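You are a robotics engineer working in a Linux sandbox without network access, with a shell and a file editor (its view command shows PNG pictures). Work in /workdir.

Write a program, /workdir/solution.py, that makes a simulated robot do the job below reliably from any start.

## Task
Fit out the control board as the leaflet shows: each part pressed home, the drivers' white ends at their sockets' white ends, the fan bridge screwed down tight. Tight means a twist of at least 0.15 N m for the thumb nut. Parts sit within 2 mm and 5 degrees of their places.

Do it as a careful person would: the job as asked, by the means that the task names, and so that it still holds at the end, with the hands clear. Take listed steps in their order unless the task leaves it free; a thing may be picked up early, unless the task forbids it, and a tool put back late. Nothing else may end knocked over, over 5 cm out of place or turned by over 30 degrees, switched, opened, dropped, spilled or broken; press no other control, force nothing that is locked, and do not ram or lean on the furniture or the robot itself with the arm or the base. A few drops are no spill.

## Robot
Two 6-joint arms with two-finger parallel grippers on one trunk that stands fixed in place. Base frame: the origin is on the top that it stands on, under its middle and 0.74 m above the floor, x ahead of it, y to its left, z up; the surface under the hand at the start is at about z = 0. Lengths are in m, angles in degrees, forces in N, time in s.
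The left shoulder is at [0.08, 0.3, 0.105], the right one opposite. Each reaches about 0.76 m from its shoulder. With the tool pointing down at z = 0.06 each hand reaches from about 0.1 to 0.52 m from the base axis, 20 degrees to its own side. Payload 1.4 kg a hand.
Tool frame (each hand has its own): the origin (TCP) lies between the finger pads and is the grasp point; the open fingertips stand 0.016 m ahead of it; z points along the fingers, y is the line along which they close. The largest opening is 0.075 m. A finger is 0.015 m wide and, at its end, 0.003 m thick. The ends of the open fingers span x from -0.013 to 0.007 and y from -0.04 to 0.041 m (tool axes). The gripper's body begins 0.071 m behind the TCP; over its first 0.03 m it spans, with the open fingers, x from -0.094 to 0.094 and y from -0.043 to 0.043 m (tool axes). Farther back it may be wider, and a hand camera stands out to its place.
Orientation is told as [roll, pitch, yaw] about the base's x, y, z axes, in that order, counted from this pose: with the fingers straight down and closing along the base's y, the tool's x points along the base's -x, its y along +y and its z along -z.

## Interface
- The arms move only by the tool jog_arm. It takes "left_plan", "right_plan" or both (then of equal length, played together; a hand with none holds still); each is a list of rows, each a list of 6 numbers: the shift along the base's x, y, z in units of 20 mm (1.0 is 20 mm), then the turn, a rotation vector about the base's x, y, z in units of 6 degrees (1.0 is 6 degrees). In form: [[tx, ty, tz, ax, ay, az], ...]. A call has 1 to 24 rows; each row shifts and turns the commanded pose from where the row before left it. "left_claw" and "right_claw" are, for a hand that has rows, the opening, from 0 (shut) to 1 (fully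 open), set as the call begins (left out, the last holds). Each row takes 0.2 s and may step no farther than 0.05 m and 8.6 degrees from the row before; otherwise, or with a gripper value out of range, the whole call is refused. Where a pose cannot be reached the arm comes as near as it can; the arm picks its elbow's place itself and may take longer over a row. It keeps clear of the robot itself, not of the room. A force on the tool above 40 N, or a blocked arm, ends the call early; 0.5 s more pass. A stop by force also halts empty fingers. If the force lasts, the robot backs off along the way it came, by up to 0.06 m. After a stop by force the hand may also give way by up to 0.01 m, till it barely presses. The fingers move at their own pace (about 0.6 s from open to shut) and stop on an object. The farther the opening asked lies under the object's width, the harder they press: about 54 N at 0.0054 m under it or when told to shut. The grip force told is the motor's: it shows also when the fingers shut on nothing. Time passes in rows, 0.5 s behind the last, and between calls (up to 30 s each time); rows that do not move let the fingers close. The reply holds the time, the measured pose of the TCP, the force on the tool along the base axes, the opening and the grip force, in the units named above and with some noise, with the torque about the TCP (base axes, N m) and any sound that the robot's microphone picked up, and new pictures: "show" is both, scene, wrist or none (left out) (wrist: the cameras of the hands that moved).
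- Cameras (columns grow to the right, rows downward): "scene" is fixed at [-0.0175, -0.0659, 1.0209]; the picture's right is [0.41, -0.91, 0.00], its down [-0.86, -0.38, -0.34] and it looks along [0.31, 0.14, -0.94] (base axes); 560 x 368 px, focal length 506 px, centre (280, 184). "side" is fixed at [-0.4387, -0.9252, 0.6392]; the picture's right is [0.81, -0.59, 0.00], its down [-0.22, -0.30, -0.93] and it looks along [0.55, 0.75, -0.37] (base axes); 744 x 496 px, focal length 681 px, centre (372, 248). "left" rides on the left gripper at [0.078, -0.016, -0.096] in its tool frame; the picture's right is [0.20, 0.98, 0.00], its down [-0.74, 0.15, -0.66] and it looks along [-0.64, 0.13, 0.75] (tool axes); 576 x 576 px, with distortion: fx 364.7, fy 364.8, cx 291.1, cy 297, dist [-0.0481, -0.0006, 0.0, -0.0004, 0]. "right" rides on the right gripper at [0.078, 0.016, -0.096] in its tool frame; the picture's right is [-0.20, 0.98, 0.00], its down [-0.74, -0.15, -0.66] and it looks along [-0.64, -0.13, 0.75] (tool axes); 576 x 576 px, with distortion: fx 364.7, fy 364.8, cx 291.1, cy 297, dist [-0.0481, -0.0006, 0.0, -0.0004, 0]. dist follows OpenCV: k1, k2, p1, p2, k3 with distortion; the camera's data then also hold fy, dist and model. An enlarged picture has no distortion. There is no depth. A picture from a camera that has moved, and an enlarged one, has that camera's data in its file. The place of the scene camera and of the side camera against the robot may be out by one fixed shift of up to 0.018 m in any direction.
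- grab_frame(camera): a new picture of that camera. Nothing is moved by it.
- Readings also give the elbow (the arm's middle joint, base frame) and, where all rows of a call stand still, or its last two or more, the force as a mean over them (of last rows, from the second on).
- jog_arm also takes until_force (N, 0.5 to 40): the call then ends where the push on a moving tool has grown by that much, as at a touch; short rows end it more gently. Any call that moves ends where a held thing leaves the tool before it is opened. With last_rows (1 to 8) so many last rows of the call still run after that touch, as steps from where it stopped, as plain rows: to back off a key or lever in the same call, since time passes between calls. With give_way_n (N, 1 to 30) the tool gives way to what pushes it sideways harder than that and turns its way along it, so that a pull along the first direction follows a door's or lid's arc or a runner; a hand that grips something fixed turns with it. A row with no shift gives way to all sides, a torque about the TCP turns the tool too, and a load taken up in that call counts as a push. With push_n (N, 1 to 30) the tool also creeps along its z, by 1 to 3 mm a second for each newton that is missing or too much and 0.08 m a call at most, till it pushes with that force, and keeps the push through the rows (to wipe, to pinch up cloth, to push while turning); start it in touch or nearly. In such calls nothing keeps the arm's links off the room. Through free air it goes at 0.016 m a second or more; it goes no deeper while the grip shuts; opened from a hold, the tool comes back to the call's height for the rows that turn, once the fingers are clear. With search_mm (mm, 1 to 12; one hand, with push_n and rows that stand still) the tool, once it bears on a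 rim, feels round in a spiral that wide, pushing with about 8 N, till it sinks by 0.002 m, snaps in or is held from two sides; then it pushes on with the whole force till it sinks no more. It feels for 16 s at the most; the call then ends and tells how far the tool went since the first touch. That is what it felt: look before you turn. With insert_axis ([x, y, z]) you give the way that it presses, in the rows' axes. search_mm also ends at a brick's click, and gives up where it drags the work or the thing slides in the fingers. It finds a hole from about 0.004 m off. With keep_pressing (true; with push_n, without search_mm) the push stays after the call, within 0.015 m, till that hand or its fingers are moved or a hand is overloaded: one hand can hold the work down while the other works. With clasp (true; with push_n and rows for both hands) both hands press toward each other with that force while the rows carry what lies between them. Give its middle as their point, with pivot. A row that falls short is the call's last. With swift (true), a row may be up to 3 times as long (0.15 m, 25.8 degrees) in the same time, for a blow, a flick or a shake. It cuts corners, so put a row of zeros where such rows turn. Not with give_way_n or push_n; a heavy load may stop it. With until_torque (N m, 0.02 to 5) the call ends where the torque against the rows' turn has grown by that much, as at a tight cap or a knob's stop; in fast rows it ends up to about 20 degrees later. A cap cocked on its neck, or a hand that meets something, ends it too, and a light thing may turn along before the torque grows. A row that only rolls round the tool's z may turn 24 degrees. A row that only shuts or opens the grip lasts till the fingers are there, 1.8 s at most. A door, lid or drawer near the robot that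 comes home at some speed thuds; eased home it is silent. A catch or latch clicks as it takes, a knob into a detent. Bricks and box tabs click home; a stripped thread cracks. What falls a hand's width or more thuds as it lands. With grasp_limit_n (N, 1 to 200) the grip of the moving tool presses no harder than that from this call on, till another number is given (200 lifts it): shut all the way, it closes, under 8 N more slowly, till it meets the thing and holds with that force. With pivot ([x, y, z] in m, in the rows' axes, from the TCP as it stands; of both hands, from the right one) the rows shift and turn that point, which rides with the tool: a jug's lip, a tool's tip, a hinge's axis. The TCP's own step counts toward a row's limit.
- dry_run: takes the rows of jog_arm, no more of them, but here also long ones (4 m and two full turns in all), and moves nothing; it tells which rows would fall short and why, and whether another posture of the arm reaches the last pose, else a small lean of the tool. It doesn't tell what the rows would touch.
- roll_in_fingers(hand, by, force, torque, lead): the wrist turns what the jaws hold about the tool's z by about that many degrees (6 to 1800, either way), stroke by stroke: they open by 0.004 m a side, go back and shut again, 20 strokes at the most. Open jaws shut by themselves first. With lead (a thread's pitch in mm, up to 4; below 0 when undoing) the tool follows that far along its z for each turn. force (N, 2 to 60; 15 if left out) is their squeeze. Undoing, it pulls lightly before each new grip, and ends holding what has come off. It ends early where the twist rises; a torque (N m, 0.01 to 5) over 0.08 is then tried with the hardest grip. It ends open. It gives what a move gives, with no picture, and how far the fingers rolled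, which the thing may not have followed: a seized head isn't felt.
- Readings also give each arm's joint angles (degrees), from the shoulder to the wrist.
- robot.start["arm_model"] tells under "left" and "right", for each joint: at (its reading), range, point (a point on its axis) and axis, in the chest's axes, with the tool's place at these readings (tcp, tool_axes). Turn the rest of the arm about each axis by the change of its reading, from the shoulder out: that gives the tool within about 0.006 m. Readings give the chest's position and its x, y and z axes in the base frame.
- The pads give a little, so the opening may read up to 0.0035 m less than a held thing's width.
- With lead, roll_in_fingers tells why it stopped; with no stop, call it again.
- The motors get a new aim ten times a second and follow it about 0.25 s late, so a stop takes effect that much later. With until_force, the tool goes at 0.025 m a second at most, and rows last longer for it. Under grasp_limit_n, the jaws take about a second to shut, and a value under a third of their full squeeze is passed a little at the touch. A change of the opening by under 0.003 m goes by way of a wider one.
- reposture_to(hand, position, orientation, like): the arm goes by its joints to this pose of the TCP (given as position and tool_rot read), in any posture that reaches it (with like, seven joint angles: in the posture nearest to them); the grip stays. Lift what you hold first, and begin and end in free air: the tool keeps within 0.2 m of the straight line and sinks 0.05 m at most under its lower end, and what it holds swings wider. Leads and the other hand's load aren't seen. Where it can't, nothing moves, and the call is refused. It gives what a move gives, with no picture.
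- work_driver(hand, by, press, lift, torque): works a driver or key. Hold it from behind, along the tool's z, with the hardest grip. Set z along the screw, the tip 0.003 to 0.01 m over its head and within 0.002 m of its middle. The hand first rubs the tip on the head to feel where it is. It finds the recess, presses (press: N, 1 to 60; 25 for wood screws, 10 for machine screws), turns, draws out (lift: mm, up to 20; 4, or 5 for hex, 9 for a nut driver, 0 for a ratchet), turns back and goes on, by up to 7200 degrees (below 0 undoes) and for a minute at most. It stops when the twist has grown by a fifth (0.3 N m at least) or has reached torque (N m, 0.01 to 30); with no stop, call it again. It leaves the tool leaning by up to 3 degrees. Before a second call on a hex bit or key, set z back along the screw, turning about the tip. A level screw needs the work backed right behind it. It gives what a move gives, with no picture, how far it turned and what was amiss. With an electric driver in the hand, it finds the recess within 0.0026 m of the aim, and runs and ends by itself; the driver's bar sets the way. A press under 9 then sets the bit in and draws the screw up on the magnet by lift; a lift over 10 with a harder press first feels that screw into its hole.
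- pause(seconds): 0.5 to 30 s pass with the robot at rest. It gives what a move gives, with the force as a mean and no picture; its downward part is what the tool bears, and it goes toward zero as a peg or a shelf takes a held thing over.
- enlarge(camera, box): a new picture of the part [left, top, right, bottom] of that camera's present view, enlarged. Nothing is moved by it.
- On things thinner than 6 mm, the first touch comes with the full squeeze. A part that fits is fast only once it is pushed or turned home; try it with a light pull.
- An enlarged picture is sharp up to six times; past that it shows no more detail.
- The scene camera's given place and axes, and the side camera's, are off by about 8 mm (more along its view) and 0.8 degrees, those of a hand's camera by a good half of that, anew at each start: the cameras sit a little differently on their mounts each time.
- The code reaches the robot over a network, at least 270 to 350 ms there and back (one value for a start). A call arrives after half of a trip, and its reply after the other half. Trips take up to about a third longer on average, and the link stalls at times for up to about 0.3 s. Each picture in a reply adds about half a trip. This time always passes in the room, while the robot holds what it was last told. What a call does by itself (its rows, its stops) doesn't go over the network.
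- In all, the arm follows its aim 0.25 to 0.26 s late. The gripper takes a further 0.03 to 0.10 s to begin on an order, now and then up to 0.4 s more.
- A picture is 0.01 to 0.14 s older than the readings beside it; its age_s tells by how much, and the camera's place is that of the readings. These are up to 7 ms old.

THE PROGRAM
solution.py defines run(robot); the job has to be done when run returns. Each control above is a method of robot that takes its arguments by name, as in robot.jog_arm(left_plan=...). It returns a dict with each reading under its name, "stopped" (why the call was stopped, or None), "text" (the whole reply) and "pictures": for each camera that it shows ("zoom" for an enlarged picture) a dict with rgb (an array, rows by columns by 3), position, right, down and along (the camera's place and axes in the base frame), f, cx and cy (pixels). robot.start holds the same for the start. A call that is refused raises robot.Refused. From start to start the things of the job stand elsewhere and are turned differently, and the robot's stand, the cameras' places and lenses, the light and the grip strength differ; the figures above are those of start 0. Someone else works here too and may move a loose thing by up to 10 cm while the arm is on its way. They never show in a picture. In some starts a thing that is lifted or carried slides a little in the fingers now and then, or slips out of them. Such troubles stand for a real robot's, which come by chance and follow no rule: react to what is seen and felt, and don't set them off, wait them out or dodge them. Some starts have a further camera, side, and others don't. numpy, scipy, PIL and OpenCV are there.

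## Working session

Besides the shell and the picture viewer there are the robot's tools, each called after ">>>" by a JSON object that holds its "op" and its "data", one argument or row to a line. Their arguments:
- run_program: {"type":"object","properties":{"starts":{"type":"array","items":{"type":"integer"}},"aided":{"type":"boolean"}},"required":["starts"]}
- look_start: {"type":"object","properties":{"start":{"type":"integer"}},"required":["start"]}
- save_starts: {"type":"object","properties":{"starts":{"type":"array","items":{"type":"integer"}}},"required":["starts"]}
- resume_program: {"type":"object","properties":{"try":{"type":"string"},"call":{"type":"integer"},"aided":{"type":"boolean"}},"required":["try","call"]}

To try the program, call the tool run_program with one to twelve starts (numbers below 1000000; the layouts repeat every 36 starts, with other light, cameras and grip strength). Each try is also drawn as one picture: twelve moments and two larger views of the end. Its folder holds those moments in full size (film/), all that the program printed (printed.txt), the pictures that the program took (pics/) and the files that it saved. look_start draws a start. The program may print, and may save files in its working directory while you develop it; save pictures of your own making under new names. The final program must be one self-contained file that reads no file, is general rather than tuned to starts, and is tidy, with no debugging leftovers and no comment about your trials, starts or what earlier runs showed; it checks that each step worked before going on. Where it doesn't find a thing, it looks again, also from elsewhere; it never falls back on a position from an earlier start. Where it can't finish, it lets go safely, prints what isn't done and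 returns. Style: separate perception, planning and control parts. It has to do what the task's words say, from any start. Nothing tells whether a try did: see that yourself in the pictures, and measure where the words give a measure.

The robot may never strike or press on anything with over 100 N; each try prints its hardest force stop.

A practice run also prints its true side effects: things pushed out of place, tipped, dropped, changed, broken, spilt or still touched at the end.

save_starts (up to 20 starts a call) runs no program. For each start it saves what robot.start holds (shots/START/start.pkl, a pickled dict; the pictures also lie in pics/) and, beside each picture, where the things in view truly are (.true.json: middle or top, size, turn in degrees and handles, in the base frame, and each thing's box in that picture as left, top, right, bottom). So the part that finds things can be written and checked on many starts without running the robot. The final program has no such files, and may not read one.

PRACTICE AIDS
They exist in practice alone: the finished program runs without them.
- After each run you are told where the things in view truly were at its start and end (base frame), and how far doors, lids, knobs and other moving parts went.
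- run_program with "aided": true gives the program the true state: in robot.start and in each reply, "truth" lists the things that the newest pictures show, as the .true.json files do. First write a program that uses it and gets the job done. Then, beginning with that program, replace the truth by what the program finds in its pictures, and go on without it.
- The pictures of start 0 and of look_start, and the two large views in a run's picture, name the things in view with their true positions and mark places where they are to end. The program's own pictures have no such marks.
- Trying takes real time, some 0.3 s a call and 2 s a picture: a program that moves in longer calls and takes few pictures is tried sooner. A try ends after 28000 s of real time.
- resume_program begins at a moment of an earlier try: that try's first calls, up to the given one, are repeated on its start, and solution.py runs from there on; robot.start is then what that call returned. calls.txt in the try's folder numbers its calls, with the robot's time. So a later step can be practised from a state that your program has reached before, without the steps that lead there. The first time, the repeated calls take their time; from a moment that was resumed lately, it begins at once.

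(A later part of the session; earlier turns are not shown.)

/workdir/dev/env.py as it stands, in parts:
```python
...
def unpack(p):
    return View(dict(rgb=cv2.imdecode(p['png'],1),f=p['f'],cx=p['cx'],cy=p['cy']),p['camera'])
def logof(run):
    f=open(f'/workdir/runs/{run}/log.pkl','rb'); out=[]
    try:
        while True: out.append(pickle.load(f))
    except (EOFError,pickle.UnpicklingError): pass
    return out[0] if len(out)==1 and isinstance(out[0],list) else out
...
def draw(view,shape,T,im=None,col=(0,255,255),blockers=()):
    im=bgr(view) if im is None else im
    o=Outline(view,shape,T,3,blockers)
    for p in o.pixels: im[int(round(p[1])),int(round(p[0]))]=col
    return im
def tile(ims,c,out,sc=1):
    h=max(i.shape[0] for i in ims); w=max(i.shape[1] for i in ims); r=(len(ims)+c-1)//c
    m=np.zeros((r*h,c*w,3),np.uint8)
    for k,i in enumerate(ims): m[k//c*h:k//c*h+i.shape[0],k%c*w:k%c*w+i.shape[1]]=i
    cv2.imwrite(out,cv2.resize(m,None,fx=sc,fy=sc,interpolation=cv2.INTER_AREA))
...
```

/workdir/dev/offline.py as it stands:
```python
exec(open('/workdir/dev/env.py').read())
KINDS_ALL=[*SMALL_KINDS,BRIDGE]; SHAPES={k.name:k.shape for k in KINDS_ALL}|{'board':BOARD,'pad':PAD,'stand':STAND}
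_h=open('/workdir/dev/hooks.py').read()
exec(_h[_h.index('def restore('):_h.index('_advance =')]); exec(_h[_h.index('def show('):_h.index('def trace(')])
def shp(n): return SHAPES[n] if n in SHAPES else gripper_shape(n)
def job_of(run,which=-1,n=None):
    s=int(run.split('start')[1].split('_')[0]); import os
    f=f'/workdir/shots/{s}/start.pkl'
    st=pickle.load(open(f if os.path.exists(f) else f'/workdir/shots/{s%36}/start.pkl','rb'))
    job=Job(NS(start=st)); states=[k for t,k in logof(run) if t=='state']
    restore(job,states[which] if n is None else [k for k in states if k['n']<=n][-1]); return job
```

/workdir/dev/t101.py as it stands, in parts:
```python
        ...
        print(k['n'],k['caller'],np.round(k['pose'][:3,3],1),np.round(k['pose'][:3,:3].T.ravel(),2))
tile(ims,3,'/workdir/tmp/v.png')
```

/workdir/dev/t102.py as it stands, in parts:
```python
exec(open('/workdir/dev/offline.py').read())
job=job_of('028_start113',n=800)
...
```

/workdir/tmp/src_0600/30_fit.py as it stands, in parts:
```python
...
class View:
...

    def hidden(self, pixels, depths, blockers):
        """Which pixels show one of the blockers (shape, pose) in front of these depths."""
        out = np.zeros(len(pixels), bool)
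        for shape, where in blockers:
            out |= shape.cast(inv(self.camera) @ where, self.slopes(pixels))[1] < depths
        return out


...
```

>>> {"op": "run_program", "data": {
  "starts": [149,116,120,123,136]
}}

```text
start 149: the program ran to its end; ended at 341 s after 159 calls; force stops 0; side effects: none; picture: runs/030_start149/film.png
truly, at the start (base frame, m): fan bridge middle [0.555, 0.233, 0.008], turned -173.0 degrees; stepper driver middle [0.348, 0.198, 0.012], turned 162.0 degrees; stepper driver middle [0.218, 0.098, 0.012], turned 9.0 degrees; stepper driver middle [0.301, 0.276, 0.008], turned -134.0 degrees; stepper driver middle [0.331, 0.131, 0.012], turned 13.0 degrees; terminal plug middle [0.13, -0.317, 0.012], turned 84.0 degrees; terminal plug middle [0.392, -0.335, 0.012], turned 12.0 degrees; blade fuse middle [0.414, -0.161, 0.002], turned -78.0 degrees; blade fuse middle [0.246, 0.075, 0.002], turned 51.0 degrees; plug-in relay middle [0.442, -0.049, 0.017], turned 116.0 degrees; thumb nut middle [0.186, 0.06, 0.011], turned 34.0 degrees; thumb nut middle [0.207, -0.096, 0.011], turned -27.0 degrees; parts stand middle [0.29, -0.23, 0.008], turned -90.0 degrees; magnifying glass middle [0.57, 0.33, 0.009], turned 176.0 degrees; turntable platter middle [0.408, 0.465, 0.018], turned 20.0 degrees; planet gear middle [0.258, 0.401, 0.007], turned -24.0 degrees
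truly, at the end (base frame, m): fan bridge middle [0.555, 0.233, 0.008], turned -173.0 degrees; stepper driver middle [0.348, 0.198, 0.012], turned 162.0 degrees; stepper driver middle [0.218, 0.098, 0.012], turned 9.0 degrees; stepper driver middle [0.301, 0.276, 0.008], turned -134.0 degrees; stepper driver middle [0.331, 0.131, 0.012], turned 13.0 degrees; terminal plug middle [0.319, 0.053, 0.029], turned -90.0 degrees; terminal plug middle [0.392, -0.335, 0.012], turned 12.0 degrees; blade fuse middle [0.414, -0.161, 0.002], turned -78.0 degrees; blade fuse middle [0.246, 0.075, 0.002], turned 51.0 degrees; plug-in relay middle [0.442, -0.049, 0.017], turned 116.0 degrees; thumb nut middle [0.186, 0.06, 0.011], turned 34.0 degrees; thumb nut middle [0.207, -0.096, 0.011], turned -27.0 degrees; scrap tray middle [0.275, -0.42, 0.014], turned -90.0 degrees; planet gear middle [0.258, 0.401, 0.007], turned -24.0 degrees; planet gear middle [0.276, 0.476, 0.007], turned -46.0 degrees; new hotend middle [0.268, -0.527, 0.011], turned -96.0 degrees
Not done: driver X, driver Y, driver Z, driver FEED, 15 A fuse, 10 A fuse, relay, HEAD plug, fan bridge, left nut, right nut

start 116: the program ran to its end; ended at 1746 s after 796 calls; force stops 0; side effects: none; picture: runs/030_start116/film.png
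truly, at the start (base frame, m): fan bridge middle [0.419, 0.209, 0.008], turned -88.0 degrees; stepper driver middle [0.364, 0.246, 0.014], turned -113.0 degrees; stepper driver middle [0.113, 0.04, 0.012], turned -46.0 degrees; stepper driver middle [0.323, 0.351, 0.012], turned -145.0 degrees; stepper driver middle [0.238, 0.12, 0.012], turned 33.0 degrees; terminal plug middle [0.377, -0.282, 0.012], turned -148.0 degrees; terminal plug middle [0.209, -0.253, 0.012], turned 90.0 degrees; blade fuse middle [0.191, -0.027, 0.002], turned -135.0 degrees; blade fuse middle [0.133, -0.227, 0.002], turned 119.0 degrees; plug-in relay middle [0.45, -0.09, 0.017], turned 24.0 degrees; thumb nut middle [0.26, 0.014, 0.011], turned 26.0 degrees; thumb nut middle [0.442, 0.039, 0.011], turned 0.0 degrees; antistatic pad middle [0.302, 0.22, 0.003], turned -95.0 degrees; parts stand middle [0.29, -0.23, 0.008], turned -90.0 degrees; magnifying glass middle [0.57, 0.33, 0.009], turned 176.0 degrees; turntable platter middle [0.408, 0.465, 0.018], turned 20.0 degrees
truly, at the end (base frame, m): fan bridge middle [0.377, -0.015, 0.054], turned 90.0 degrees; stepper driver middle [0.377, 0.03, 0.03], turned -91.0 degrees; stepper driver middle [0.377, -0.03, 0.029], turned -91.0 degrees; stepper driver middle [0.377, -0.06, 0.03], turned -90.0 degrees; terminal plug middle [0.319, 0.021, 0.029], turned -91.0 degrees; terminal plug middle [0.319, 0.053, 0.029], turned -91.0 degrees; blade fuse middle [0.319, -0.012, 0.028], turned 90.0 degrees; blade fuse middle [0.319, -0.045, 0.028], turned 90.0 degrees; plug-in relay middle [0.319, -0.081, 0.035], turned -90.0 degrees; thumb nut middle [0.377, -0.091, 0.063], turned -9.0 degrees; thumb nut middle [0.377, 0.061, 0.063],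 turned -170.0 degrees; scrap tray middle [0.275, -0.42, 0.014], turned -90.0 degrees; planet gear middle [0.258, 0.401, 0.007], turned -24.0 degrees; planet gear middle [0.276, 0.476, 0.007], turned -46.0 degrees; new hotend middle [0.268, -0.527, 0.011], turned -96.0 degrees; turntable platter middle [0.408, 0.465, 0.018], turned 20.0 degrees
The board is fitted out.

start 120: the program ran to its end; ended at 1838 s after 844 calls; force stops 0; side effects: none; picture: runs/030_start120/film.png
truly, at the start (base frame, m): fan bridge middle [0.379, 0.212, 0.008], turned -95.0 degrees; stepper driver middle [0.289, 0.257, 0.012], turned -118.0 degrees; stepper driver middle [0.162, 0.09, 0.017], turned 62.0 degrees; stepper driver middle [0.199, 0.222, 0.012], turned 47.0 degrees; stepper driver middle [0.212, 0.043, 0.017], turned -103.0 degrees; terminal plug middle [0.193, -0.245, 0.012], turned -59.0 degrees; terminal plug middle [0.181, -0.022, 0.012], turned 55.0 degrees; blade fuse middle [0.444, -0.286, 0.002], turned 43.0 degrees; blade fuse middle [0.477, 0.05, 0.002], turned 153.0 degrees; plug-in relay middle [0.386, -0.248, 0.017], turned -148.0 degrees; thumb nut middle [0.397, -0.15, 0.011], turned 169.0 degrees; thumb nut middle [0.468, -0.036, 0.011], turned 173.0 degrees; parts stand middle [0.29, -0.23, 0.008], turned -90.0 degrees; magnifying glass middle [0.57, 0.33, 0.009], turned 176.0 degrees; turntable platter middle [0.408, 0.465, 0.018], turned 20.0 degrees; planet gear middle [0.258, 0.401, 0.007], turned -24.0 degrees
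truly, at the end (base frame, m): fan bridge middle [0.377, -0.015, 0.054], turned 90.0 degrees; stepper driver middle [0.377, 0.0, 0.029], turned -89.0 degrees; stepper driver middle [0.377, 0.03, 0.029], turned -90.0 degrees; stepper driver middle [0.377, -0.03, 0.029], turned -89.0 degrees; stepper driver middle [0.377, -0.06, 0.029], turned -90.0 degrees; terminal plug middle [0.319, 0.021, 0.029], turned -91.0 degrees; terminal plug middle [0.319, 0.053, 0.029], turned -90.0 degrees; blade fuse middle [0.319, -0.012, 0.029], turned 90.0 degrees; blade fuse middle [0.319, -0.045, 0.028], turned 90.0 degrees; plug-in relay middle [0.319, -0.081, 0.035], turned -91.0 degrees; thumb nut middle [0.377, -0.091, 0.063], turned 129.0 degrees; thumb nut middle [0.377, 0.061, 0.063], turned 65.0 degrees; scrap tray middle [0.275, -0.42, 0.014], turned -90.0 degrees; planet gear middle [0.258, 0.401, 0.007], turned -24.0 degrees; planet gear middle [0.276, 0.476, 0.007], turned -46.0 degrees; new hotend middle [0.268, -0.527, 0.011], turned -96.0 degrees
The board is fitted out.

start 123: the program ran to its end; ended at 1784 s after 803 calls; force stops 0; side effects: none; picture: runs/030_start123/film.png
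truly, at the start (base frame, m): fan bridge middle [0.417, 0.247, 0.008], turned -90.0 degrees; stepper driver middle [0.351, 0.226, 0.017], turned 48.0 degrees; stepper driver middle [0.238, 0.077, 0.012], turned -71.0 degrees; stepper driver middle [0.155, 0.119, 0.012], turned -24.0 degrees; stepper driver middle [0.356, 0.191, 0.017], turned -52.0 degrees; terminal plug middle [0.419, -0.207, 0.012], turned 27.0 degrees; terminal plug middle [0.154, 0.009, 0.012], turned 117.0 degrees; blade fuse middle [0.477, -0.175, 0.002], turned -72.0 degrees; blade fuse middle [0.202, -0.009, 0.002], turned 35.0 degrees; plug-in relay middle [0.444, -0.072, 0.017], turned -120.0 degrees; thumb nut middle [0.425, -0.013, 0.011], turned -110.0 degrees; thumb nut middle [0.398, -0.259, 0.011], turned -44.0 degrees; antistatic pad middle [0.314, 0.222, 0.003], turned -86.0 degrees; parts stand middle [0.29, -0.23, 0.008], turned -90.0 degrees; magnifying glass middle [0.57, 0.33, 0.009], turned 176.0 degrees; turntable platter middle [0.408, 0.465, 0.018], turned 20.0 degrees
truly, at the end (base frame, m): fan bridge middle [0.376, -0.014, 0.054], turned 90.0 degrees; stepper driver middle [0.377, 0.0, 0.029], turned -89.0 degrees; stepper driver middle [0.377, 0.03, 0.029], turned -89.0 degrees; stepper driver middle [0.377, -0.03, 0.029], turned -91.0 degrees; stepper driver middle [0.377, -0.06, 0.029], turned -90.0 degrees; terminal plug middle [0.319, 0.021, 0.029], turned -91.0 degrees; terminal plug middle [0.319, 0.053, 0.029], turned -90.0 degrees; blade fuse middle [0.319, -0.012, 0.028], turned 90.0 degrees; blade fuse middle [0.319, -0.045, 0.028], turned 90.0 degrees; plug-in relay middle [0.319, -0.081, 0.035], turned -90.0 degrees; thumb nut middle [0.377, 0.061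, 0.063], turned 108.0 degrees; thumb nut middle [0.377, -0.091, 0.063], turned 28.0 degrees; scrap tray middle [0.275, -0.42, 0.014], turned -90.0 degrees; planet gear middle [0.258, 0.401, 0.007], turned -24.0 degrees; planet gear middle [0.276, 0.476, 0.007], turned -46.0 degrees; new hotend middle [0.268, -0.527, 0.011], turned -96.0 degrees
The board is fitted out.

start 136: the program ran to its end; ended at 1871 s after 839 calls; force stops 0; side effects: none; picture: runs/030_start136/film.png
truly, at the start (base frame, m): fan bridge middle [0.375, 0.195, 0.008], turned -85.0 degrees; stepper driver middle [0.477, 0.18, 0.012], turned -83.0 degrees; stepper driver middle [0.202, 0.105, 0.017], turned -130.0 degrees; stepper driver middle [0.223, 0.308, 0.012], turned -178.0 degrees; stepper driver middle [0.24, 0.123, 0.017], turned 102.0 degrees; terminal plug middle [0.412, -0.254, 0.012], turned 60.0 degrees; terminal plug middle [0.175, -0.22, 0.012], turned 18.0 degrees; blade fuse middle [0.288, 0.088, 0.007], turned 47.0 degrees; blade fuse middle [0.457, -0.082, 0.002], turned -83.0 degrees; plug-in relay middle [0.207, -0.044, 0.017], turned 150.0 degrees; thumb nut middle [0.395, -0.169, 0.011], turned 172.0 degrees; thumb nut middle [0.281, -0.108, 0.011], turned -135.0 degrees; parts stand middle [0.29, -0.23, 0.008], turned -90.0 degrees; magnifying glass middle [0.57, 0.33, 0.009], turned 176.0 degrees; turntable platter middle [0.408, 0.465, 0.018], turned 20.0 degrees; planet gear middle [0.258, 0.401, 0.007], turned -24.0 degrees
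truly, at the end (base frame, m): fan bridge middle [0.377, -0.015, 0.054], turned -90.0 degrees; stepper driver middle [0.377, 0.03, 0.029], turned -90.0 degrees; stepper driver middle [0.377, 0.0, 0.03], turned -89.0 degrees; stepper driver middle [0.377, -0.03, 0.029], turned -91.0 degrees; stepper driver middle [0.377, -0.06, 0.029], turned -89.0 degrees; terminal plug middle [0.319, 0.021, 0.029], turned -90.0 degrees; terminal plug middle [0.319, 0.053, 0.029], turned -91.0 degrees; blade fuse middle [0.319, -0.012, 0.029], turned -90.0 degrees; blade fuse middle [0.319, -0.045, 0.028], turned 90.0 degrees; plug-in relay middle [0.319, -0.081, 0.035], turned -88.0 degrees; thumb nut middle [0.377, -0.091, 0.063], turned 140.0 degrees; thumb nut middle [0.377, 0.061, 0.063], turned 10.0 degrees; planet gear middle [0.258, 0.401, 0.007], turned -24.0 degrees; scrap tray middle [0.275, -0.42, 0.014], turned -90.0 degrees; planet gear middle [0.276, 0.476, 0.007], turned -46.0 degrees; new hotend middle [0.268, -0.527, 0.011], turned -96.0 degrees
The board is fitted out.
```

```bash
cd /workdir; for r in 149 116 120 123 136; do echo == $r; grep -n "PRINT\|END" runs/030_start$r/debug.txt | cut -c1-130 | head -14; done; cut -c1-260 tmp/plans.txt | grep -v cpu | grep -v "^[0-9]* blue fuse[^|]*|[^|]*$" | head -70; grep -c cpu tmp/plans.txt
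```

```text
== 149
91: 111  250   PRINT BED plug: the right arm stopped early: out of reach; trying again
126: 159  341  PRINT Not done: driver X, driver Y, driver Z, driver FEED, 15 A fuse, 10 A fuse, relay, HEAD plug, fan bridge, left
127: 159  341  END wall 493 cpu 89
== 116
170: 267  568   PRINT 15 A fuse: the blue fuse sits badly in the fingers; trying again
530: 796 1746  PRINT The board is fitted out.
531: 796 1746  END wall 2379 cpu 200
== 120
452: 678 1426   PRINT left nut: the left arm stopped early: stopped in row 20 (left hand): the held thing left the tool; the comma
544: 844 1838  PRINT The board is fitted out.
545: 844 1838  END wall 2465 cpu 192
== 123
511: 803 1784  PRINT The board is fitted out.
512: 803 1784  END wall 2412 cpu 192
== 136
176: 254  553   PRINT 15 A fuse: the board can't be made out; trying again
570: 839 1871  PRINT The board is fitted out.
571: 839 1871  END wall 2513 cpu 212
10 blue driver@[370. 180.   8.] up[-1.   0.  -0.1] Move(12.5 L w20+11 lean -48>35 [325. 331.] up[-0.  0.  1.] q3 146 | Move(1.0 L w15+11 lean -11>-5 final up[0. 0. 1.] q3 115
10 blue driver@[135. 201.  12.] up[0. 0. 1.] Move(9.1 L w15+11 lean 10>10 [ 175. -120.] up[ 0. -0.  1.] q3 141 | Move(0.9 R w15+11 lean 0>0 final up[0. 0. 1.] q3 131
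10 plug@[253.  23.   6.] up[0. 1. 0.] Move(21.5 L w17+11 lean 0>0 [175.  34.] up[0. 1. 0.] q3 95 | Move(11.2 R w17+11 lean -45>37 [175.  29.] up[0. 0. 1.] q3 143 | Move(0.7 L w17+11 lean -13>-5 final up[0. 0. 1.] q3 120
10 plug@[275. -83.   9.] up[-1.  0.  0.] Move(11.3 L w12+11 lean -45>35 [176.  15.] up[-0.  0.  1.] q3 125 | Move(0.7 L w17+11 lean -11>-5 final up[0. 0. 1.] q3 102
13 blue driver@[193. 232.  11.] up[0. 0. 1.] Move(9.2 L w15+11 lean 5>5 [175. 120.] up[ 0. -0.  1.] q3 139 | Move(1.0 R w15+11 lean -5>-5 final up[0. 0. 1.] q3 65
13 blue fuse@[226. -18.   2.] up[0.  1.  0.1] Move(14.2 L w19+11 lean -42>45 final up[0. 0. 1.] q3 107
23 blue fuse@[118.  40.   2.] up[0.  1.  0.1] Move(21.5 L w19+11 lean -42>45 final up[0. 0. 1.] q3 154
23 plug@[ 419. -340.    6.] up[0. 1. 0.] Move(22.7 R w17+11 lean 10>10 [ 445. -236.] up[0. 1. 0.] q3 73 | Move(11.3 R w17+11 lean -45>37 [ 445. -239.] up[0. 0. 1.] q3 93 | Move(0.8 R w17+11 lean -18>-10 final up[0. 0. 1.] q3 87
20 blue driver@[210. 205.   8.] up[-1.   0.  -0.1] Move(13.0 L w20+11 lean 33>-50 [ 174. -105.] up[-0.  0.  1.] q3 135 | Move(0.9 R w15+11 lean 10>0 final up[0. 0. 1.] q3 120
20 blue fuse@[ 444. -121.    2.] up[0.  1.  0.1] Move(35.4 R w19+11 lean -2>-1 [178.  91.] up[ 0. -1.  0.] q3 69 | Move(21.6 L w19+11 lean 2>1 [176.  93.] up[-0.  1.  0.] q3 130 | Move(7.8 L w19+11 lean 32>-55 final up[0. 0. 1.] q3 103
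7 blue fuse@[471. -48.   2.] up[0.  1.  0.1] Move(15.9 L w19+11 lean -37>50 final up[0. 0. 1.] q3 69
7 relay@[ 192. -126.    8.] up[0. 1. 0.] Move(10.4 R w23+11 lean 35>-51 [ 175. -105.] up[0. 0. 1.] q3 103 | Move(0.2 R w23+11 lean -4>0 final up[0. 0. 1.] q3 133
30 relay@[ 487. -274.   11.] up[-1.  0.  0.] Move(10.6 R w15+11 lean -40>40 [ 251. -329.] up[-0.  0.  1.] q3 112 | Move(0.2 R w23+11 lean 10>0 final up[0. 0. 1.] q3 133
35 relay@[130. -63.  12.] up[-1.   0.  -0.1] Move(13.7 R w15+11 lean -4>-1 [179.  97.] up[-1.  0. -0.] q3 128 | Move(3.7 L w15+11 lean 36>-55 final up[0. 0. 1.] q3 102
6 blue driver@[279. 286.   8.] up[-1.   0.  -0.1] Move(17.0 L w20+11 lean -2>-4 [178. 110.] up[-1.  0. -0.] q3 133 | Move(6.7 L w20+11 lean 36>-55 final up[0. 0. 1.] q3 109
6 blue fuse@[ 221. -124.    6.] up[0.  1.  0.1] Move(18.8 R w19+11 lean -42>45 final up[0. 0. 1.] q3 156
6 plug@[ 465. -164.   11.] up[0. 0. 1.] Move(8.7 R w12+11 lean 0>0 [ 445. -225.] up[ 0. -0.  1.] q3 63 | Move(0.7 R w17+11 lean -5>-5 final up[0. 0. 1.] q3 88
9 blue driver@[306. 123.   8.] up[-1.   0.  -0.1] Move(11.5 R w20+11 lean -48>35 [191. 164.] up[-0.  0.  1.] q3 110 | Move(1.7 L w15+11 lean -11>-5 final up[0. 0. 1.] q3 147
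9 blue driver@[203. 310.  11.] up[0. 0. 1.] Move(9.1 L w15+11 lean 5>5 [175. 105.] up[ 0. -0.  1.] q3 140 | Move(0.9 R w15+11 lean 0>0 final up[0. 0. 1.] q3 62
16 blue driver@[200.   1.   8.] up[-1.   0.  -0.1] Move(12.2 R w20+11 lean -48>35 [175.  -1.] up[-0.  0.  1.] q3 148 | Move(1.2 L w15+11 lean -14>-10 final up[0. 0. 1.] q3 122
16 blue fuse@[263.  84.   2.] up[0.  1.  0.1] Move(15.8 R w19+11 lean -42>45 final up[0. 0. 1.] q3 112
33 blue fuse@[451.  24.   2.] up[0.  1.  0.1] Move(14.1 L w19+11 lean -42>45 final up[0. 0. 1.] q3 86
34 blue fuse@[229.  16.   2.] up[0.  1.  0.1] Move(14.3 L w19+11 lean -42>45 final up[0. 0. 1.] q3 134
12 blue fuse@[477.  50.   2.] up[0.  1.  0.1] Move(17.0 L w19+11 lean -42>45 final up[0. 0. 1.] q3 46
15 blue fuse@[202.  -9.   2.] up[0.  1.  0.1] Move(15.5 R w19+11 lean -42>45 final up[0. 0. 1.] q3 125
28 blue fuse@[288.  88.  13.] up[-0.9  0.  -0.5] fan bridge@[375. 195.   7.] up[0. 0. 1.]:Move(12.6 L w44+11 lean 0>0 [325. 240.] up[ 0. -0.  1.] q3 104 | RoughMove(10.7 L w5+11 lean 10>10 [187. 120.] up[-1.  0. -0.] q3 111 | RoughMove(9.0 L w5+11 lean 0>0 [18
28 plug@[ 412. -254.   11.] up[0. 0. 1.] Move(8.7 R w12+11 lean 0>0 [ 445. -285.] up[ 0. -0.  1.] q3 94 | Move(0.7 R w17+11 lean -5>-5 final up[0. 0. 1.] q3 91
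5 blue driver@[218.  98.  12.] up[ 0.  0. -1.] Move(18.1 L w20+11 lean -45>35 [201. 192.] up[-1.  0. -0.] q3 138 | Move(21.8 L w20+11 lean 5>-3 [399. 290.] up[-1.  0. -0.] q3 139 | Move(7.8 L w20+11 lean 37>-55 final up[0. 0. 1.] q3 87
5 blue driver@[301. 276.   8.] up[-1.   0.  -0.1] Move(11.7 R w20+11 lean -48>35 [339. 195.] up[-0.  0.  1.] q3 62 | Move(1.7 R w15+11 lean -36>-35 final up[0. 0. 1.] q3 42
5 plug@[ 130. -317.   11.] up[0. 0. 1.] RoughMove(10.8 R w15+11 lean 35>35 [ 445. -315.] up[ 0. -0.  1.] q3 145 | Move(0.8 R w12+11 lean -5>-5 final up[0. 0. 1.] q3 92
26
```

View /workdir/runs/030_start116/film.png

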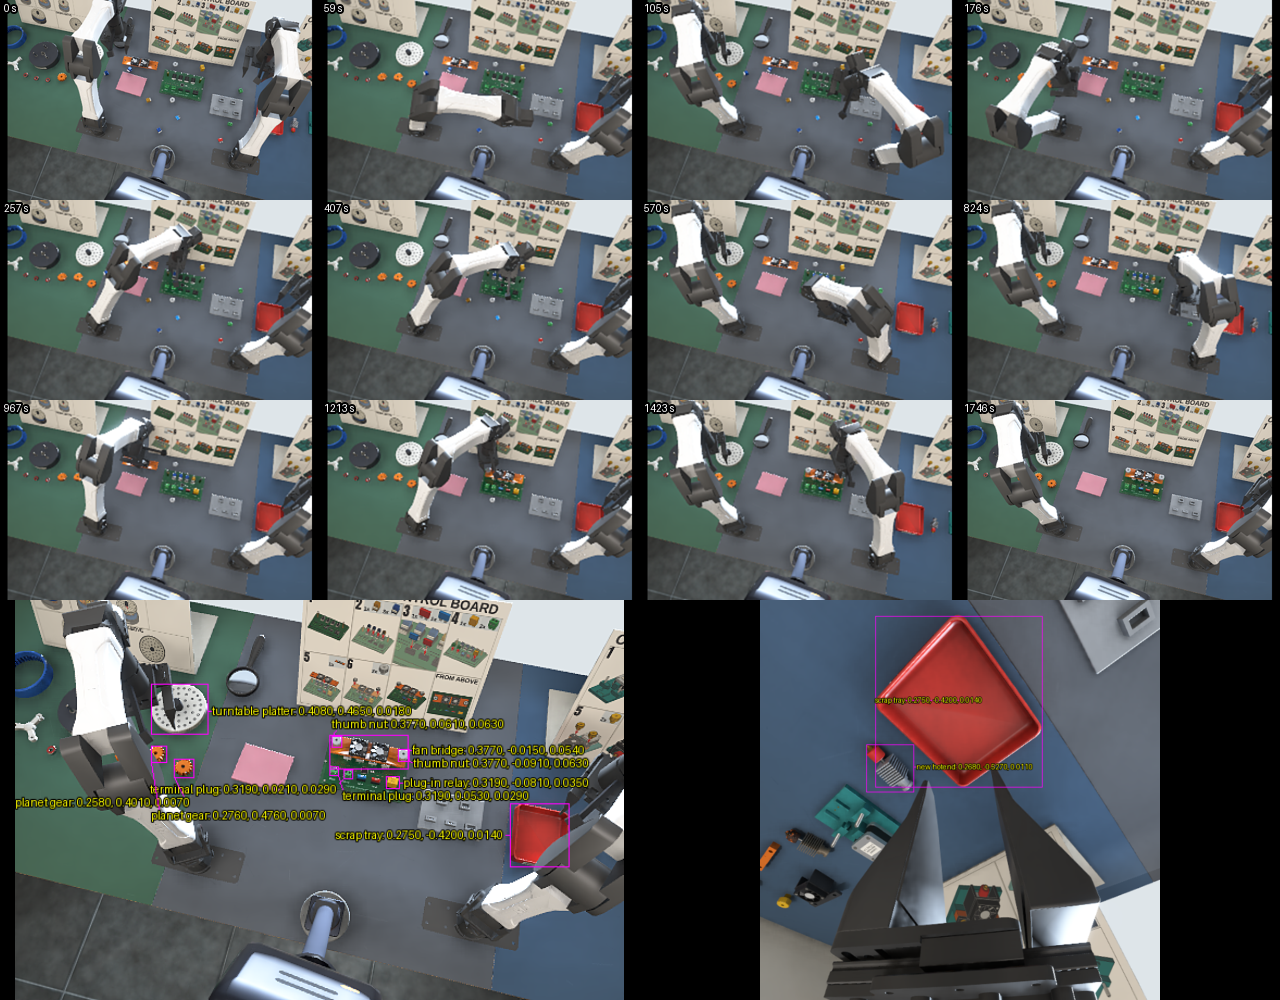

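```bash
cd /workdir && sed -n 438,470p runs/030_start120/debug.txt | cut -c1-250; echo ======; sed -n 160,176p runs/030_start116/debug.txt | cut -c1-220; echo =====; sed -n 160,182p runs/030_start136/debug.txt | cut -c1-220; echo =====;  sed -n 80,100p runs/030_start149/debug.txt | cut -c1-320
```

```text
 660 1382     check_seat left thumb nut@[379.  58.  64.] up[-0.  0.  1.] [378.9  57.9  50.6] -> [-0.18 -0.43  2.54 -0.43 -0.7  -0.16]  
 665 1392     twists 0.64/-3.7
 666 1392      board #199 [ 0.6 -0.2 -2.6] sup 0.52 n 548
 666 1392      board #200 [ 1.1  2.1 -2.2] sup 0.81 n 536
 666 1392      seat #201 sup 0.83
 666 1392     check_seat left thumb nut@[379.  58.  64.] up[0. 0. 1.] [378.9  57.9  50.6] -> [-0.46 -0.32  4.12 -0.16 -1.61  0.9 ]  
 673 1416     twists 0.26/-2.0
 674 1416      board #202 [ 1.2 -1.4  0.9] sup 0.56 n 537
 674 1416      board #203 [ 1.2 -0.6 -1.1] sup 0.53 n 522
 674 1416      seat #204 sup 0.71
 674 1416     check_seat left thumb nut@[378.  58.  66.] up[0. 0. 1.] [378.9  57.9  50.6] -> [-1.3  -0.31  3.47 -0.43 -3.66  0.21]  
 677 1425      [jog_arm] stopped in row 20 (left hand): the held thing left the tool; the commanded pose is now the measured one
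 677 1425     SETBACK in jog ([ 30.5   29.09  83.11  72.66  91.54 106.8 ] [ 30.37  29.84  82.02  73.01  91.55 101.89] [30.26 31.17 80.05 73.65 91.55 94.42]) None : the left arm stopped early: stopped in row 20 (left hand): the held thing left the too
 678 1426     twists 
 678 1426   PRINT left nut: the left arm stopped early: stopped in row 20 (left hand): the held thing left the tool; the commanded pose is now the measured one; trying again
 678 1426   > recover 
 680 1430   > advance thumb nut@[377.  58.  65.] up[0.  0.1 1. ] [378.9  57.9  50.6]
 683 1433    board #205 [ 0.1 -0.1 -0.1] sup 0.85 n 1140
 684 1433    identify #206 thumb nut@[378.  58.  63.] up[ 0. -0.  1.] ev 93 lead 65 sup 0.87 low 51.8
 684 1433    > screw_down thumb nut@[378.  58.  63.] up[ 0. -0.  1.] [378.9  57.9  50.6]
 686 1441      board #207 [ 0.1  0.2 -0.6] sup 0.87 n 520
 686 1441      seat #208 sup 0.77
 686 1441     check_seat left thumb nut@[378.  58.  63.] up[ 0. -0.  1.] [378.9  57.9  50.6] -> [ 0.16  0.24  0.8   0.69 -0.07 -0.  ]  
 694 1460     twists 0.35/-2.4 0.30/-2.4
 695 1460      board #209 [-0. -0. -0.] sup 0.00 n 0
 695 1460      board #210 [-0. -0. -0.] sup 0.00 n 0
 695 1460      fan bridge #211 [-0.3 -0.4 -0.1] sup 0.90 n 454
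 695 1460      seat #212 sup 0.86
 695 1460     check_seat left thumb nut@[379.  58.  62.] up[-0.  0.  1.] [378.9  57.9  50.6] -> [-0.08 -0.42  1.5  -0.1  -0.02  0.33]  
 696 1463   advance -> True  
 696 1463  fit -> True  
 696 1463  > fit right nut thumb nut [378.3 -94.1  50.6]
 696 1463   > advance thumb nut@[ 398. -153.   11.] up[0. 0. 1.] [378.3 -94.1  50.6]
======
 254  544    identify #78 blue fuse@[ 174. -150.    3.] up[ 0.  -1.   0.1] ev 149 lead 60 sup 0.82 low 0.4
 254  544    plan blue fuse@[ 174. -150.    2.] up[-0.  -1.   0.1]  -> Move(7.8 R w19+11 lean 32>-55 final up[0. 0. 1.] org[-0.9  0.  17.1])  
 254  544    > pick blue fuse@[ 174. -150.    2.] up[-0.  -1.   0.1] Move(7.8 R w19+11 lean 32>-55 final up[0. 0. 1.] org[-0.9  0.  17.1])
 256  551      refit #79 [-0.2  0.2  2.2 -0.1 -0.3  0.1] sup 0.89
 264  564      lower 12.59 -> None z 14.1 F[0.9 0.5 6.1] gap 30.4 
 264  564     reach_round blue fuse@[ 174. -150.    2.] up[-0.  -1.   0.1] Move(7.8 R w19+11 lean 32>-55 final up[0. 0. 1.] org[-0.9  0.  17.1]) -> right err [-0.9 -1.5 -3.  -1.7  1.1  0.3] 
 267  568     measure_load #80 [-0.5  0.4  0.4 -0.4 -0.2  0.6] sup 0.83
 267  568    pick -> right F[-0.4 -0.1  0.7] gap 18.0 
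 267  568    > insert right [310.6 -13.9  25.6]
 267  568    SETBACK in insert right [310.6 -13.9  25.6] : the blue fuse sits badly in the fingers
 267  568   PRINT 15 A fuse: the blue fuse sits badly in the fingers; trying again
 267  568   > recover 
 269  572    > set_down right
 271  576     measure_load #81 [ 0.1 -0.  -0.2 -0.5 -1.5 -0.5] sup 0.82
 276  584     lower 13.13 -> None z 16.4 F[-0.7 -3.1  5.1] gap 18.0 
 278  588   > advance blue fuse@[193. -80.   3.] up[0. 1. 0.] [310.6 -13.9  25.6]
 280  591    identify #82 blue fuse@[193. -81.   4.] up[-0.  -1.   0.1] ev 140 lead 47 sup 0.83 low 1.5
=====
 234  513      [dry_run] every row is in reach
 235  513      [dry_run] every row is in reach
 235  513    plan blue fuse@[297. 135.   2.] up[-0.   1.   0.1]  -> Move(7.8 L w19+11 lean 32>-55 final up[0. 0. 1.] org[-0.9  0.  17.1])  
 235  513    > pick blue fuse@[297. 135.   2.] up[-0.   1.   0.1] Move(7.8 L w19+11 lean 32>-55 final up[0. 0. 1.] org[-0.9  0.  17.1])
 237  523      refit #74 [-0.3 -0.9  0.8 -0.5  0.1  0.2] sup 0.81
 243  534      lower 12.49 -> None z 16.7 F[-4.1  4.5  8.8] gap 29.9 
 243  534     reach_round blue fuse@[297. 135.   2.] up[-0.   1.   0.1] Move(7.8 L w19+11 lean 32>-55 final up[0. 0. 1.] org[-0.9  0.  17.1]) -> left err [-0.7 -0.8 -0.3 -1.3  1.9  0.5] 
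 246  537     measure_load #75 [ 0.5  0.4  0.7  0.5 -1.   1.5] sup 0.74
 246  537    pick -> left F[ 1.2  0.3 -0.4] gap 18.2 
 246  537    > insert left [313.8 -16.2  25.6]
 249  545      measure_load #76 [-0.4  0.   0.6 -0.1 -0.3 -0.1] sup 0.83
 249  545      board #77 [ 0.3 -0.4 -0.2] sup 0.82 n 1745
 254  553      measure_load #78 [-0.1 -0.   0.3  0.   1.9  0.4] sup 0.58
 254  553      board #79 [0.1 0.4 0.1] sup 0.21 n 1497
 254  553      board #80 [-0.7  0.2  1. ] sup 0.15 n 1379
 254  553     SETBACK in line_up left [313.8 -16.2  25.6] : the board can't be made out
 254  553   PRINT 15 A fuse: the board can't be made out; trying again
 254  553   > recover 
 256  558    > set_down left
 258  564     measure_load #81 [ 0.1 -0.  -0.2  0.4  2.1  0.6] sup 0.66
 263  572     lower 16.03 -> None z 17.6 F[-1.1 -0.3  4.1] gap 18.2 
 265  576   > advance blue fuse@[196. 290.   3.] up[-0.  1. -0.] [313.8 -16.2  25.6]
 267  579    identify #82 blue fuse@[195. 291.   4.] up[ 0. -1.  0.] ev 142 lead 61 sup 0.83 low 1.3
=====
 100  206       [dry_run] every row is in reach
 101  206       [dry_run] every row is in reach
 102  206       [dry_run] every row is in reach
 102  206     plan plug@[ 127. -318.   11.] up[ 0. -0.  1.]  -> RoughMove(15.2 R w24+11 lean 16>16 [ 175. -210.] up[ 0. -0.  1.] org[-2.9  1.7 24.3])  (cpu 9)
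 102  206    room_for -> (plug@[ 127. -318.   11.] up[ 0. -0.  1.] RoughMove(15.2 R w24+11 lean 16>16 [ 175. -210.] up[ 0. -0.  1.] org[-2.9  1.7 24.3]))  
 102  206    > pick plug@[ 127. -318.   11.] up[ 0. -0.  1.] RoughMove(15.2 R w24+11 lean 16>16 [ 175. -210.] up[ 0. -0.  1.] org[-2.9  1.7 24.3])
 104  237      refit #21 [-0.7  0.6  0.6 -0.   0.4  0. ] sup 0.63
 109  246      lower 32.10 -> None z 32.1 F[-0.8  0.5 -0.3] gap 35.1 
 109  246     reach_round plug@[ 127. -318.   11.] up[ 0. -0.  1.] RoughMove(15.2 R w24+11 lean 16>16 [ 175. -210.] up[ 0. -0.  1.] org[-2.9  1.7 24.3]) -> right err [-0.8 -0.1 -0.  -0.1  0.  -0.2] 
 111  250      [jog_arm] right hand out of reach, approached as far as the arm can: row 7 (row 7: the arm would meet the robot's body; short by 0.004 m and 1.0 degrees)
 111  250     SETBACK in jog ([-10.19 -18.21 143.43  68.83  98.51  29.99] [-10.2  -18.94 142.2   70.8   98.52  29.99] [-10.2  -19.94 140.18  73.82  98.52  29.99]) None : the right arm stopped early: out of reach
 111  250   PRINT BED plug: the right arm stopped early: out of reach; trying again
 111  250   > recover 
 113  253     [jog_arm] right hand out of reach, approached as far as the arm can: row 3 (row 3: the arm would meet the robot's body; short by 0.01 m and 0.0 degrees)
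 113  253    SETBACK in jog ([-10.   -21.05 137.6   77.32  98.47  30.2 ] [-10.01 -21.47 136.2   79.13  98.48  30.19] [-10.01 -22.   133.96  81.91  98.48  30.19]) None : the right arm stopped early: out of reach
 115  256    > set_down right
 118  260     measure_load #22 [-0.6 -0.6  1.   2.3  0.3  1.5] sup 0.90
 123  269     lower 31.68 -> None z 33.0 F[-0.9 -1.7  5.6] gap 19.7 
 125  273   > advance plug@[ 174. -225.   12.] up[-0.  0.  1.] [317.5  51.6  25.6]
 127  275    identify #23 plug@[ 173. -225.   13.] up[-0.  0.  1.] ev 141 lead 50 sup 0.83 low 1.4
 128  275      [dry_run] every row is in reach
```

```bash
cd /workdir && grep "^28 blue fuse@\[288" tmp/plans.txt; grep -c FAIL tmp/plans.txt; grep -c ENDLESS tmp/plans.txt; grep "^[0-9]* blue fuse[^|]*|[^|]*$" tmp/plans.txt | sed 's/ w19+11//g; s/ up\[[^]]*\]//g' | cut -c1-150
```

```text
28 blue fuse@[288.  88.  13.] up[-0.9  0.  -0.5] fan bridge@[375. 195.   7.] up[0. 0. 1.]:Move(12.6 L w44+11 lean 0>0 [325. 240.] up[ 0. -0.  1.] q3 104 | RoughMove(10.7 L w5+11 lean 10>10 [187. 120.] up[-1.  0. -0.] q3 111 | RoughMove(9.0 L w5+11 lean 0>0 [187. 120.] up[-1.  0. -0.] q3 127 | RoughMove(9.0 L w5+11 lean 0>0 [187. 120.] up[-1.  0. -0.] q3 127 | RoughMove(9.0 L w5+11 lean 0>0 [187. 120.] up[-1.  0. -0.] q3 127 | RoughMove(9.0 L w5+11 lean 0>0 [187. 120.] up[-1.  0. -0.] q3 127 | RoughMove(9.0 L w5+11 lean 0>0 [187. 120.] up[-1.  0. -0.] q3 127 | ENDLESS
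0
1
13 blue fuse@[ 381. -228.    2.] Move(21.7 R lean 2>2 [173. -28.] q3 94 | Move(7.8 R lean 32>-55 final q3 133
23 blue fuse@[ 398. -192.    2.] Move(21.8 R lean 2>2 [187. 134.] q3 97 | Move(7.8 L lean 32>-55 final q3 117
20 blue fuse@[453.   5.   2.] Move(22.6 L lean -8>-8 [176.  93.] q3 37 | Move(7.8 L lean 32>-55 final q3 103
7 blue fuse@[434.  77.   2.] Move(21.8 L lean 2>2 [173.  47.] q3 49 | Move(7.8 R lean 32>-55 final q3 121
30 blue fuse@[247.  77.   2.] Move(21.7 L lean 2>2 [187. 119.] q3 107 | Move(7.8 L lean 32>-55 final q3 115
35 blue fuse@[ 415. -308.    2.] Move(21.7 R lean 2>2 [ 415. -312.] q3 86 | Move(7.8 R lean 32>-55 final q3 94
9 blue fuse@[168.   4.   2.] Move(21.8 R lean -3>-3 [ 445. -192.] q3 111 | Move(7.8 R lean 32>-55 final q3 98
17 blue fuse@[ 210. -113.    2.] Move(28.9 L lean -2>-1 [188. 118.] q3 71 | Move(14.9 L lean -47>40 final q3 135
17 blue fuse@[ 391. -171.    2.] Move(27.8 R lean -2>-1 [ 418. -196.] q3 95 | Move(13.7 L lean -42>45 final q3 59
19 blue fuse@[171. -55.   2.] Move(21.8 L lean 2>2 [173.  32.] q3 90 | Move(7.8 R lean 32>-55 final q3 124
26 blue fuse@[112.  74.   2.] Move(27.4 L lean -28>-28 [176.  63.] q3 143 | Move(7.8 L lean 32>-55 final q3 94
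0 blue fuse@[ 474. -299.    2.] Move(27.4 R lean -2>-1 [ 417. -242.] q3 73 | Move(13.3 L lean -42>45 final q3 42
1 blue fuse@[ 378. -150.    2.] Move(22.9 R lean -13>-13 [202. 179.] q3 103 | Move(7.8 L lean 32>-55 final q3 125
1 blue fuse@[ 379. -266.    2.] Move(21.7 R lean 2>2 [ 445. -282.] q3 102 | Move(7.8 R lean 32>-55 final q3 89
2 blue fuse@[246.  62.   2.] Move(21.7 L lean 2>2 [172. 104.] q3 108 | Move(8.0 L lean 32>-55 final q3 127
2 blue fuse@[222. -97.   2.] Move(21.7 L lean 2>2 [172. 104.] q3 72 | Move(8.0 L lean 32>-55 final q3 127
4 blue fuse@[ 426. -159.    2.] Move(21.7 R lean 2>2 [ 446. -243.] q3 81 | Move(7.8 R lean 32>-55 final q3 97
22 blue fuse@[242. -18.   2.] Move(21.7 R lean 2>2 [ 445. -282.] q3 102 | Move(7.8 R lean 32>-55 final q3 89
25 blue fuse@[ 368. -158.    2.] Move(22.6 R lean -8>-8 [ 445. -327.] q3 107 | Move(7.8 R lean 32>-55 final q3 82
33 blue fuse@[ 438. -184.    2.] Move(27.7 R lean -2>-1 [ 433. -226.] q3 83 | Move(13.6 L lean -42>45 final q3 32
12 blue fuse@[ 444. -286.    2.] Move(21.7 R lean 2>2 [172. 104.] q3 81 | Move(7.8 L lean 32>-55 final q3 127
15 blue fuse@[ 477. -175.    2.] Move(27.4 R lean -2>-1 [178. -89.] q3 62 | Move(8.4 L lean 32>-55 final q3 87
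28 blue fuse@[457. -82.   2.] Move(35.4 R lean -2>-1 [178.  74.] q3 53 | Move(7.8 R lean 32>-55 final q3 71
5 blue fuse@[246.  75.   2.] Move(21.7 L lean 2>2 [247. 179.] q3 106 | Move(7.8 L lean 32>-55 final q3 105
5 blue fuse@[ 414. -161.    2.] Move(35.4 R lean -2>-1 [ 445. -213.] q3 85 | Move(18.1 R lean 27>-60 final q3 71
```

```bash
cd /workdir && cat > dev/t105.py <<'EOF'
exec(open('/workdir/dev/offline.py').read())
ims=[]
for a in sys.argv[1:]:
    run,ns=a.split(':'); ns=[int(n) for n in ns.split(',')]
    for t,k in logof(run):
        if t=='fit' and k['n'] in ns:
            v=unpack(k['view']); s=shp(k['shape'])
            im=draw(v,s,k['pose'],blockers=[(shp(n),w) for n,w in k['blockers']])
            im=cv2.resize(im,(520,520),interpolation=cv2.INTER_AREA); cv2.putText(im,str(k['n']),(5,20),0,0.7,(255,255,255),2); ims.append(im)
tile(ims,3,'/workdir/tmp/v.png')
EOF
python3 dev/t105.py 030_start120:200,203,207,211 030_start136:77,79; sed -n 405,438p runs/030_start120/debug.txt | grep -v " seat #" | sed 's/left thumb nut@.*->//' | cut -c1-100
```

```text
 586 1176     check_seat  [ 0.13 -0.38  4.85 -0.32  0.3   0.02]  
 593 1200     twists 0.02/-0.3
 594 1200      board #182 [-0.7 -0.9  0.2] sup 0.85 n 563
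 594 1200     check_seat  [ 0.12 -0.4   4.39 -0.27  0.39  0.  ]  
 602 1225     twists -0.05/-0.3
 603 1225      board #184 [-0.9  0.1  1.5] sup 0.52 n 567
 603 1225      board #185 [ 0.7  1.1 -1.8] sup 0.84 n 549
 603 1225     check_seat  [ 0.06 -0.52  5.42 -0.45 -0.58 -0.11]  
 610 1249     twists 0.06/-0.4
 611 1249      board #187 [0.2 0.1 0.2] sup 0.85 n 565
 611 1249     check_seat  [-0.13 -0.46  4.77 -0.44 -0.38 -0.16]  
 618 1272     twists 0.07/-1.0
 619 1272      board #189 [ 0.2  0.1 -0. ] sup 0.84 n 562
 619 1272     check_seat  [-0.3  -0.18  4.01 -0.15 -0.25  0.57]  
 627 1297     twists 0.05/-0.9
 628 1297      board #191 [ 0.  -0.2 -0. ] sup 0.84 n 562
 628 1297     check_seat  [-0.11 -0.43  3.71 -0.59 -0.98  0.11]  
 634 1319     twists 0.00/-0.4
 635 1319      board #193 [-0.3  0.5  0.1] sup 0.84 n 560
 635 1319     check_seat  [-0.18 -0.51  3.21 -0.71 -0.7   0.01]  
 647 1354     twists 0.07/0.1 0.09/-0.4 0.03/-0.5 0.07/-0.4 0.06/-0.5 0.06/-0.4 0.08/-0.2 -0.03/-0.2
 648 1354      board #195 [-0.4 -0.8 -0.1] sup 0.83 n 545
 648 1354     check_seat  [-0.12 -0.04  2.47  0.12 -0.76 -0.02]  
 659 1382     twists -0.02/0.4 0.07/-0.4 0.18/-1.9 0.31/-2.2 0.58/-4.3
 660 1382      board #197 [ 0.4 -0.3  0.3] sup 0.84 n 563
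 660 1382     check_seat  [-0.18 -0.43  2.54 -0.43 -0.7  -0.16]  
```

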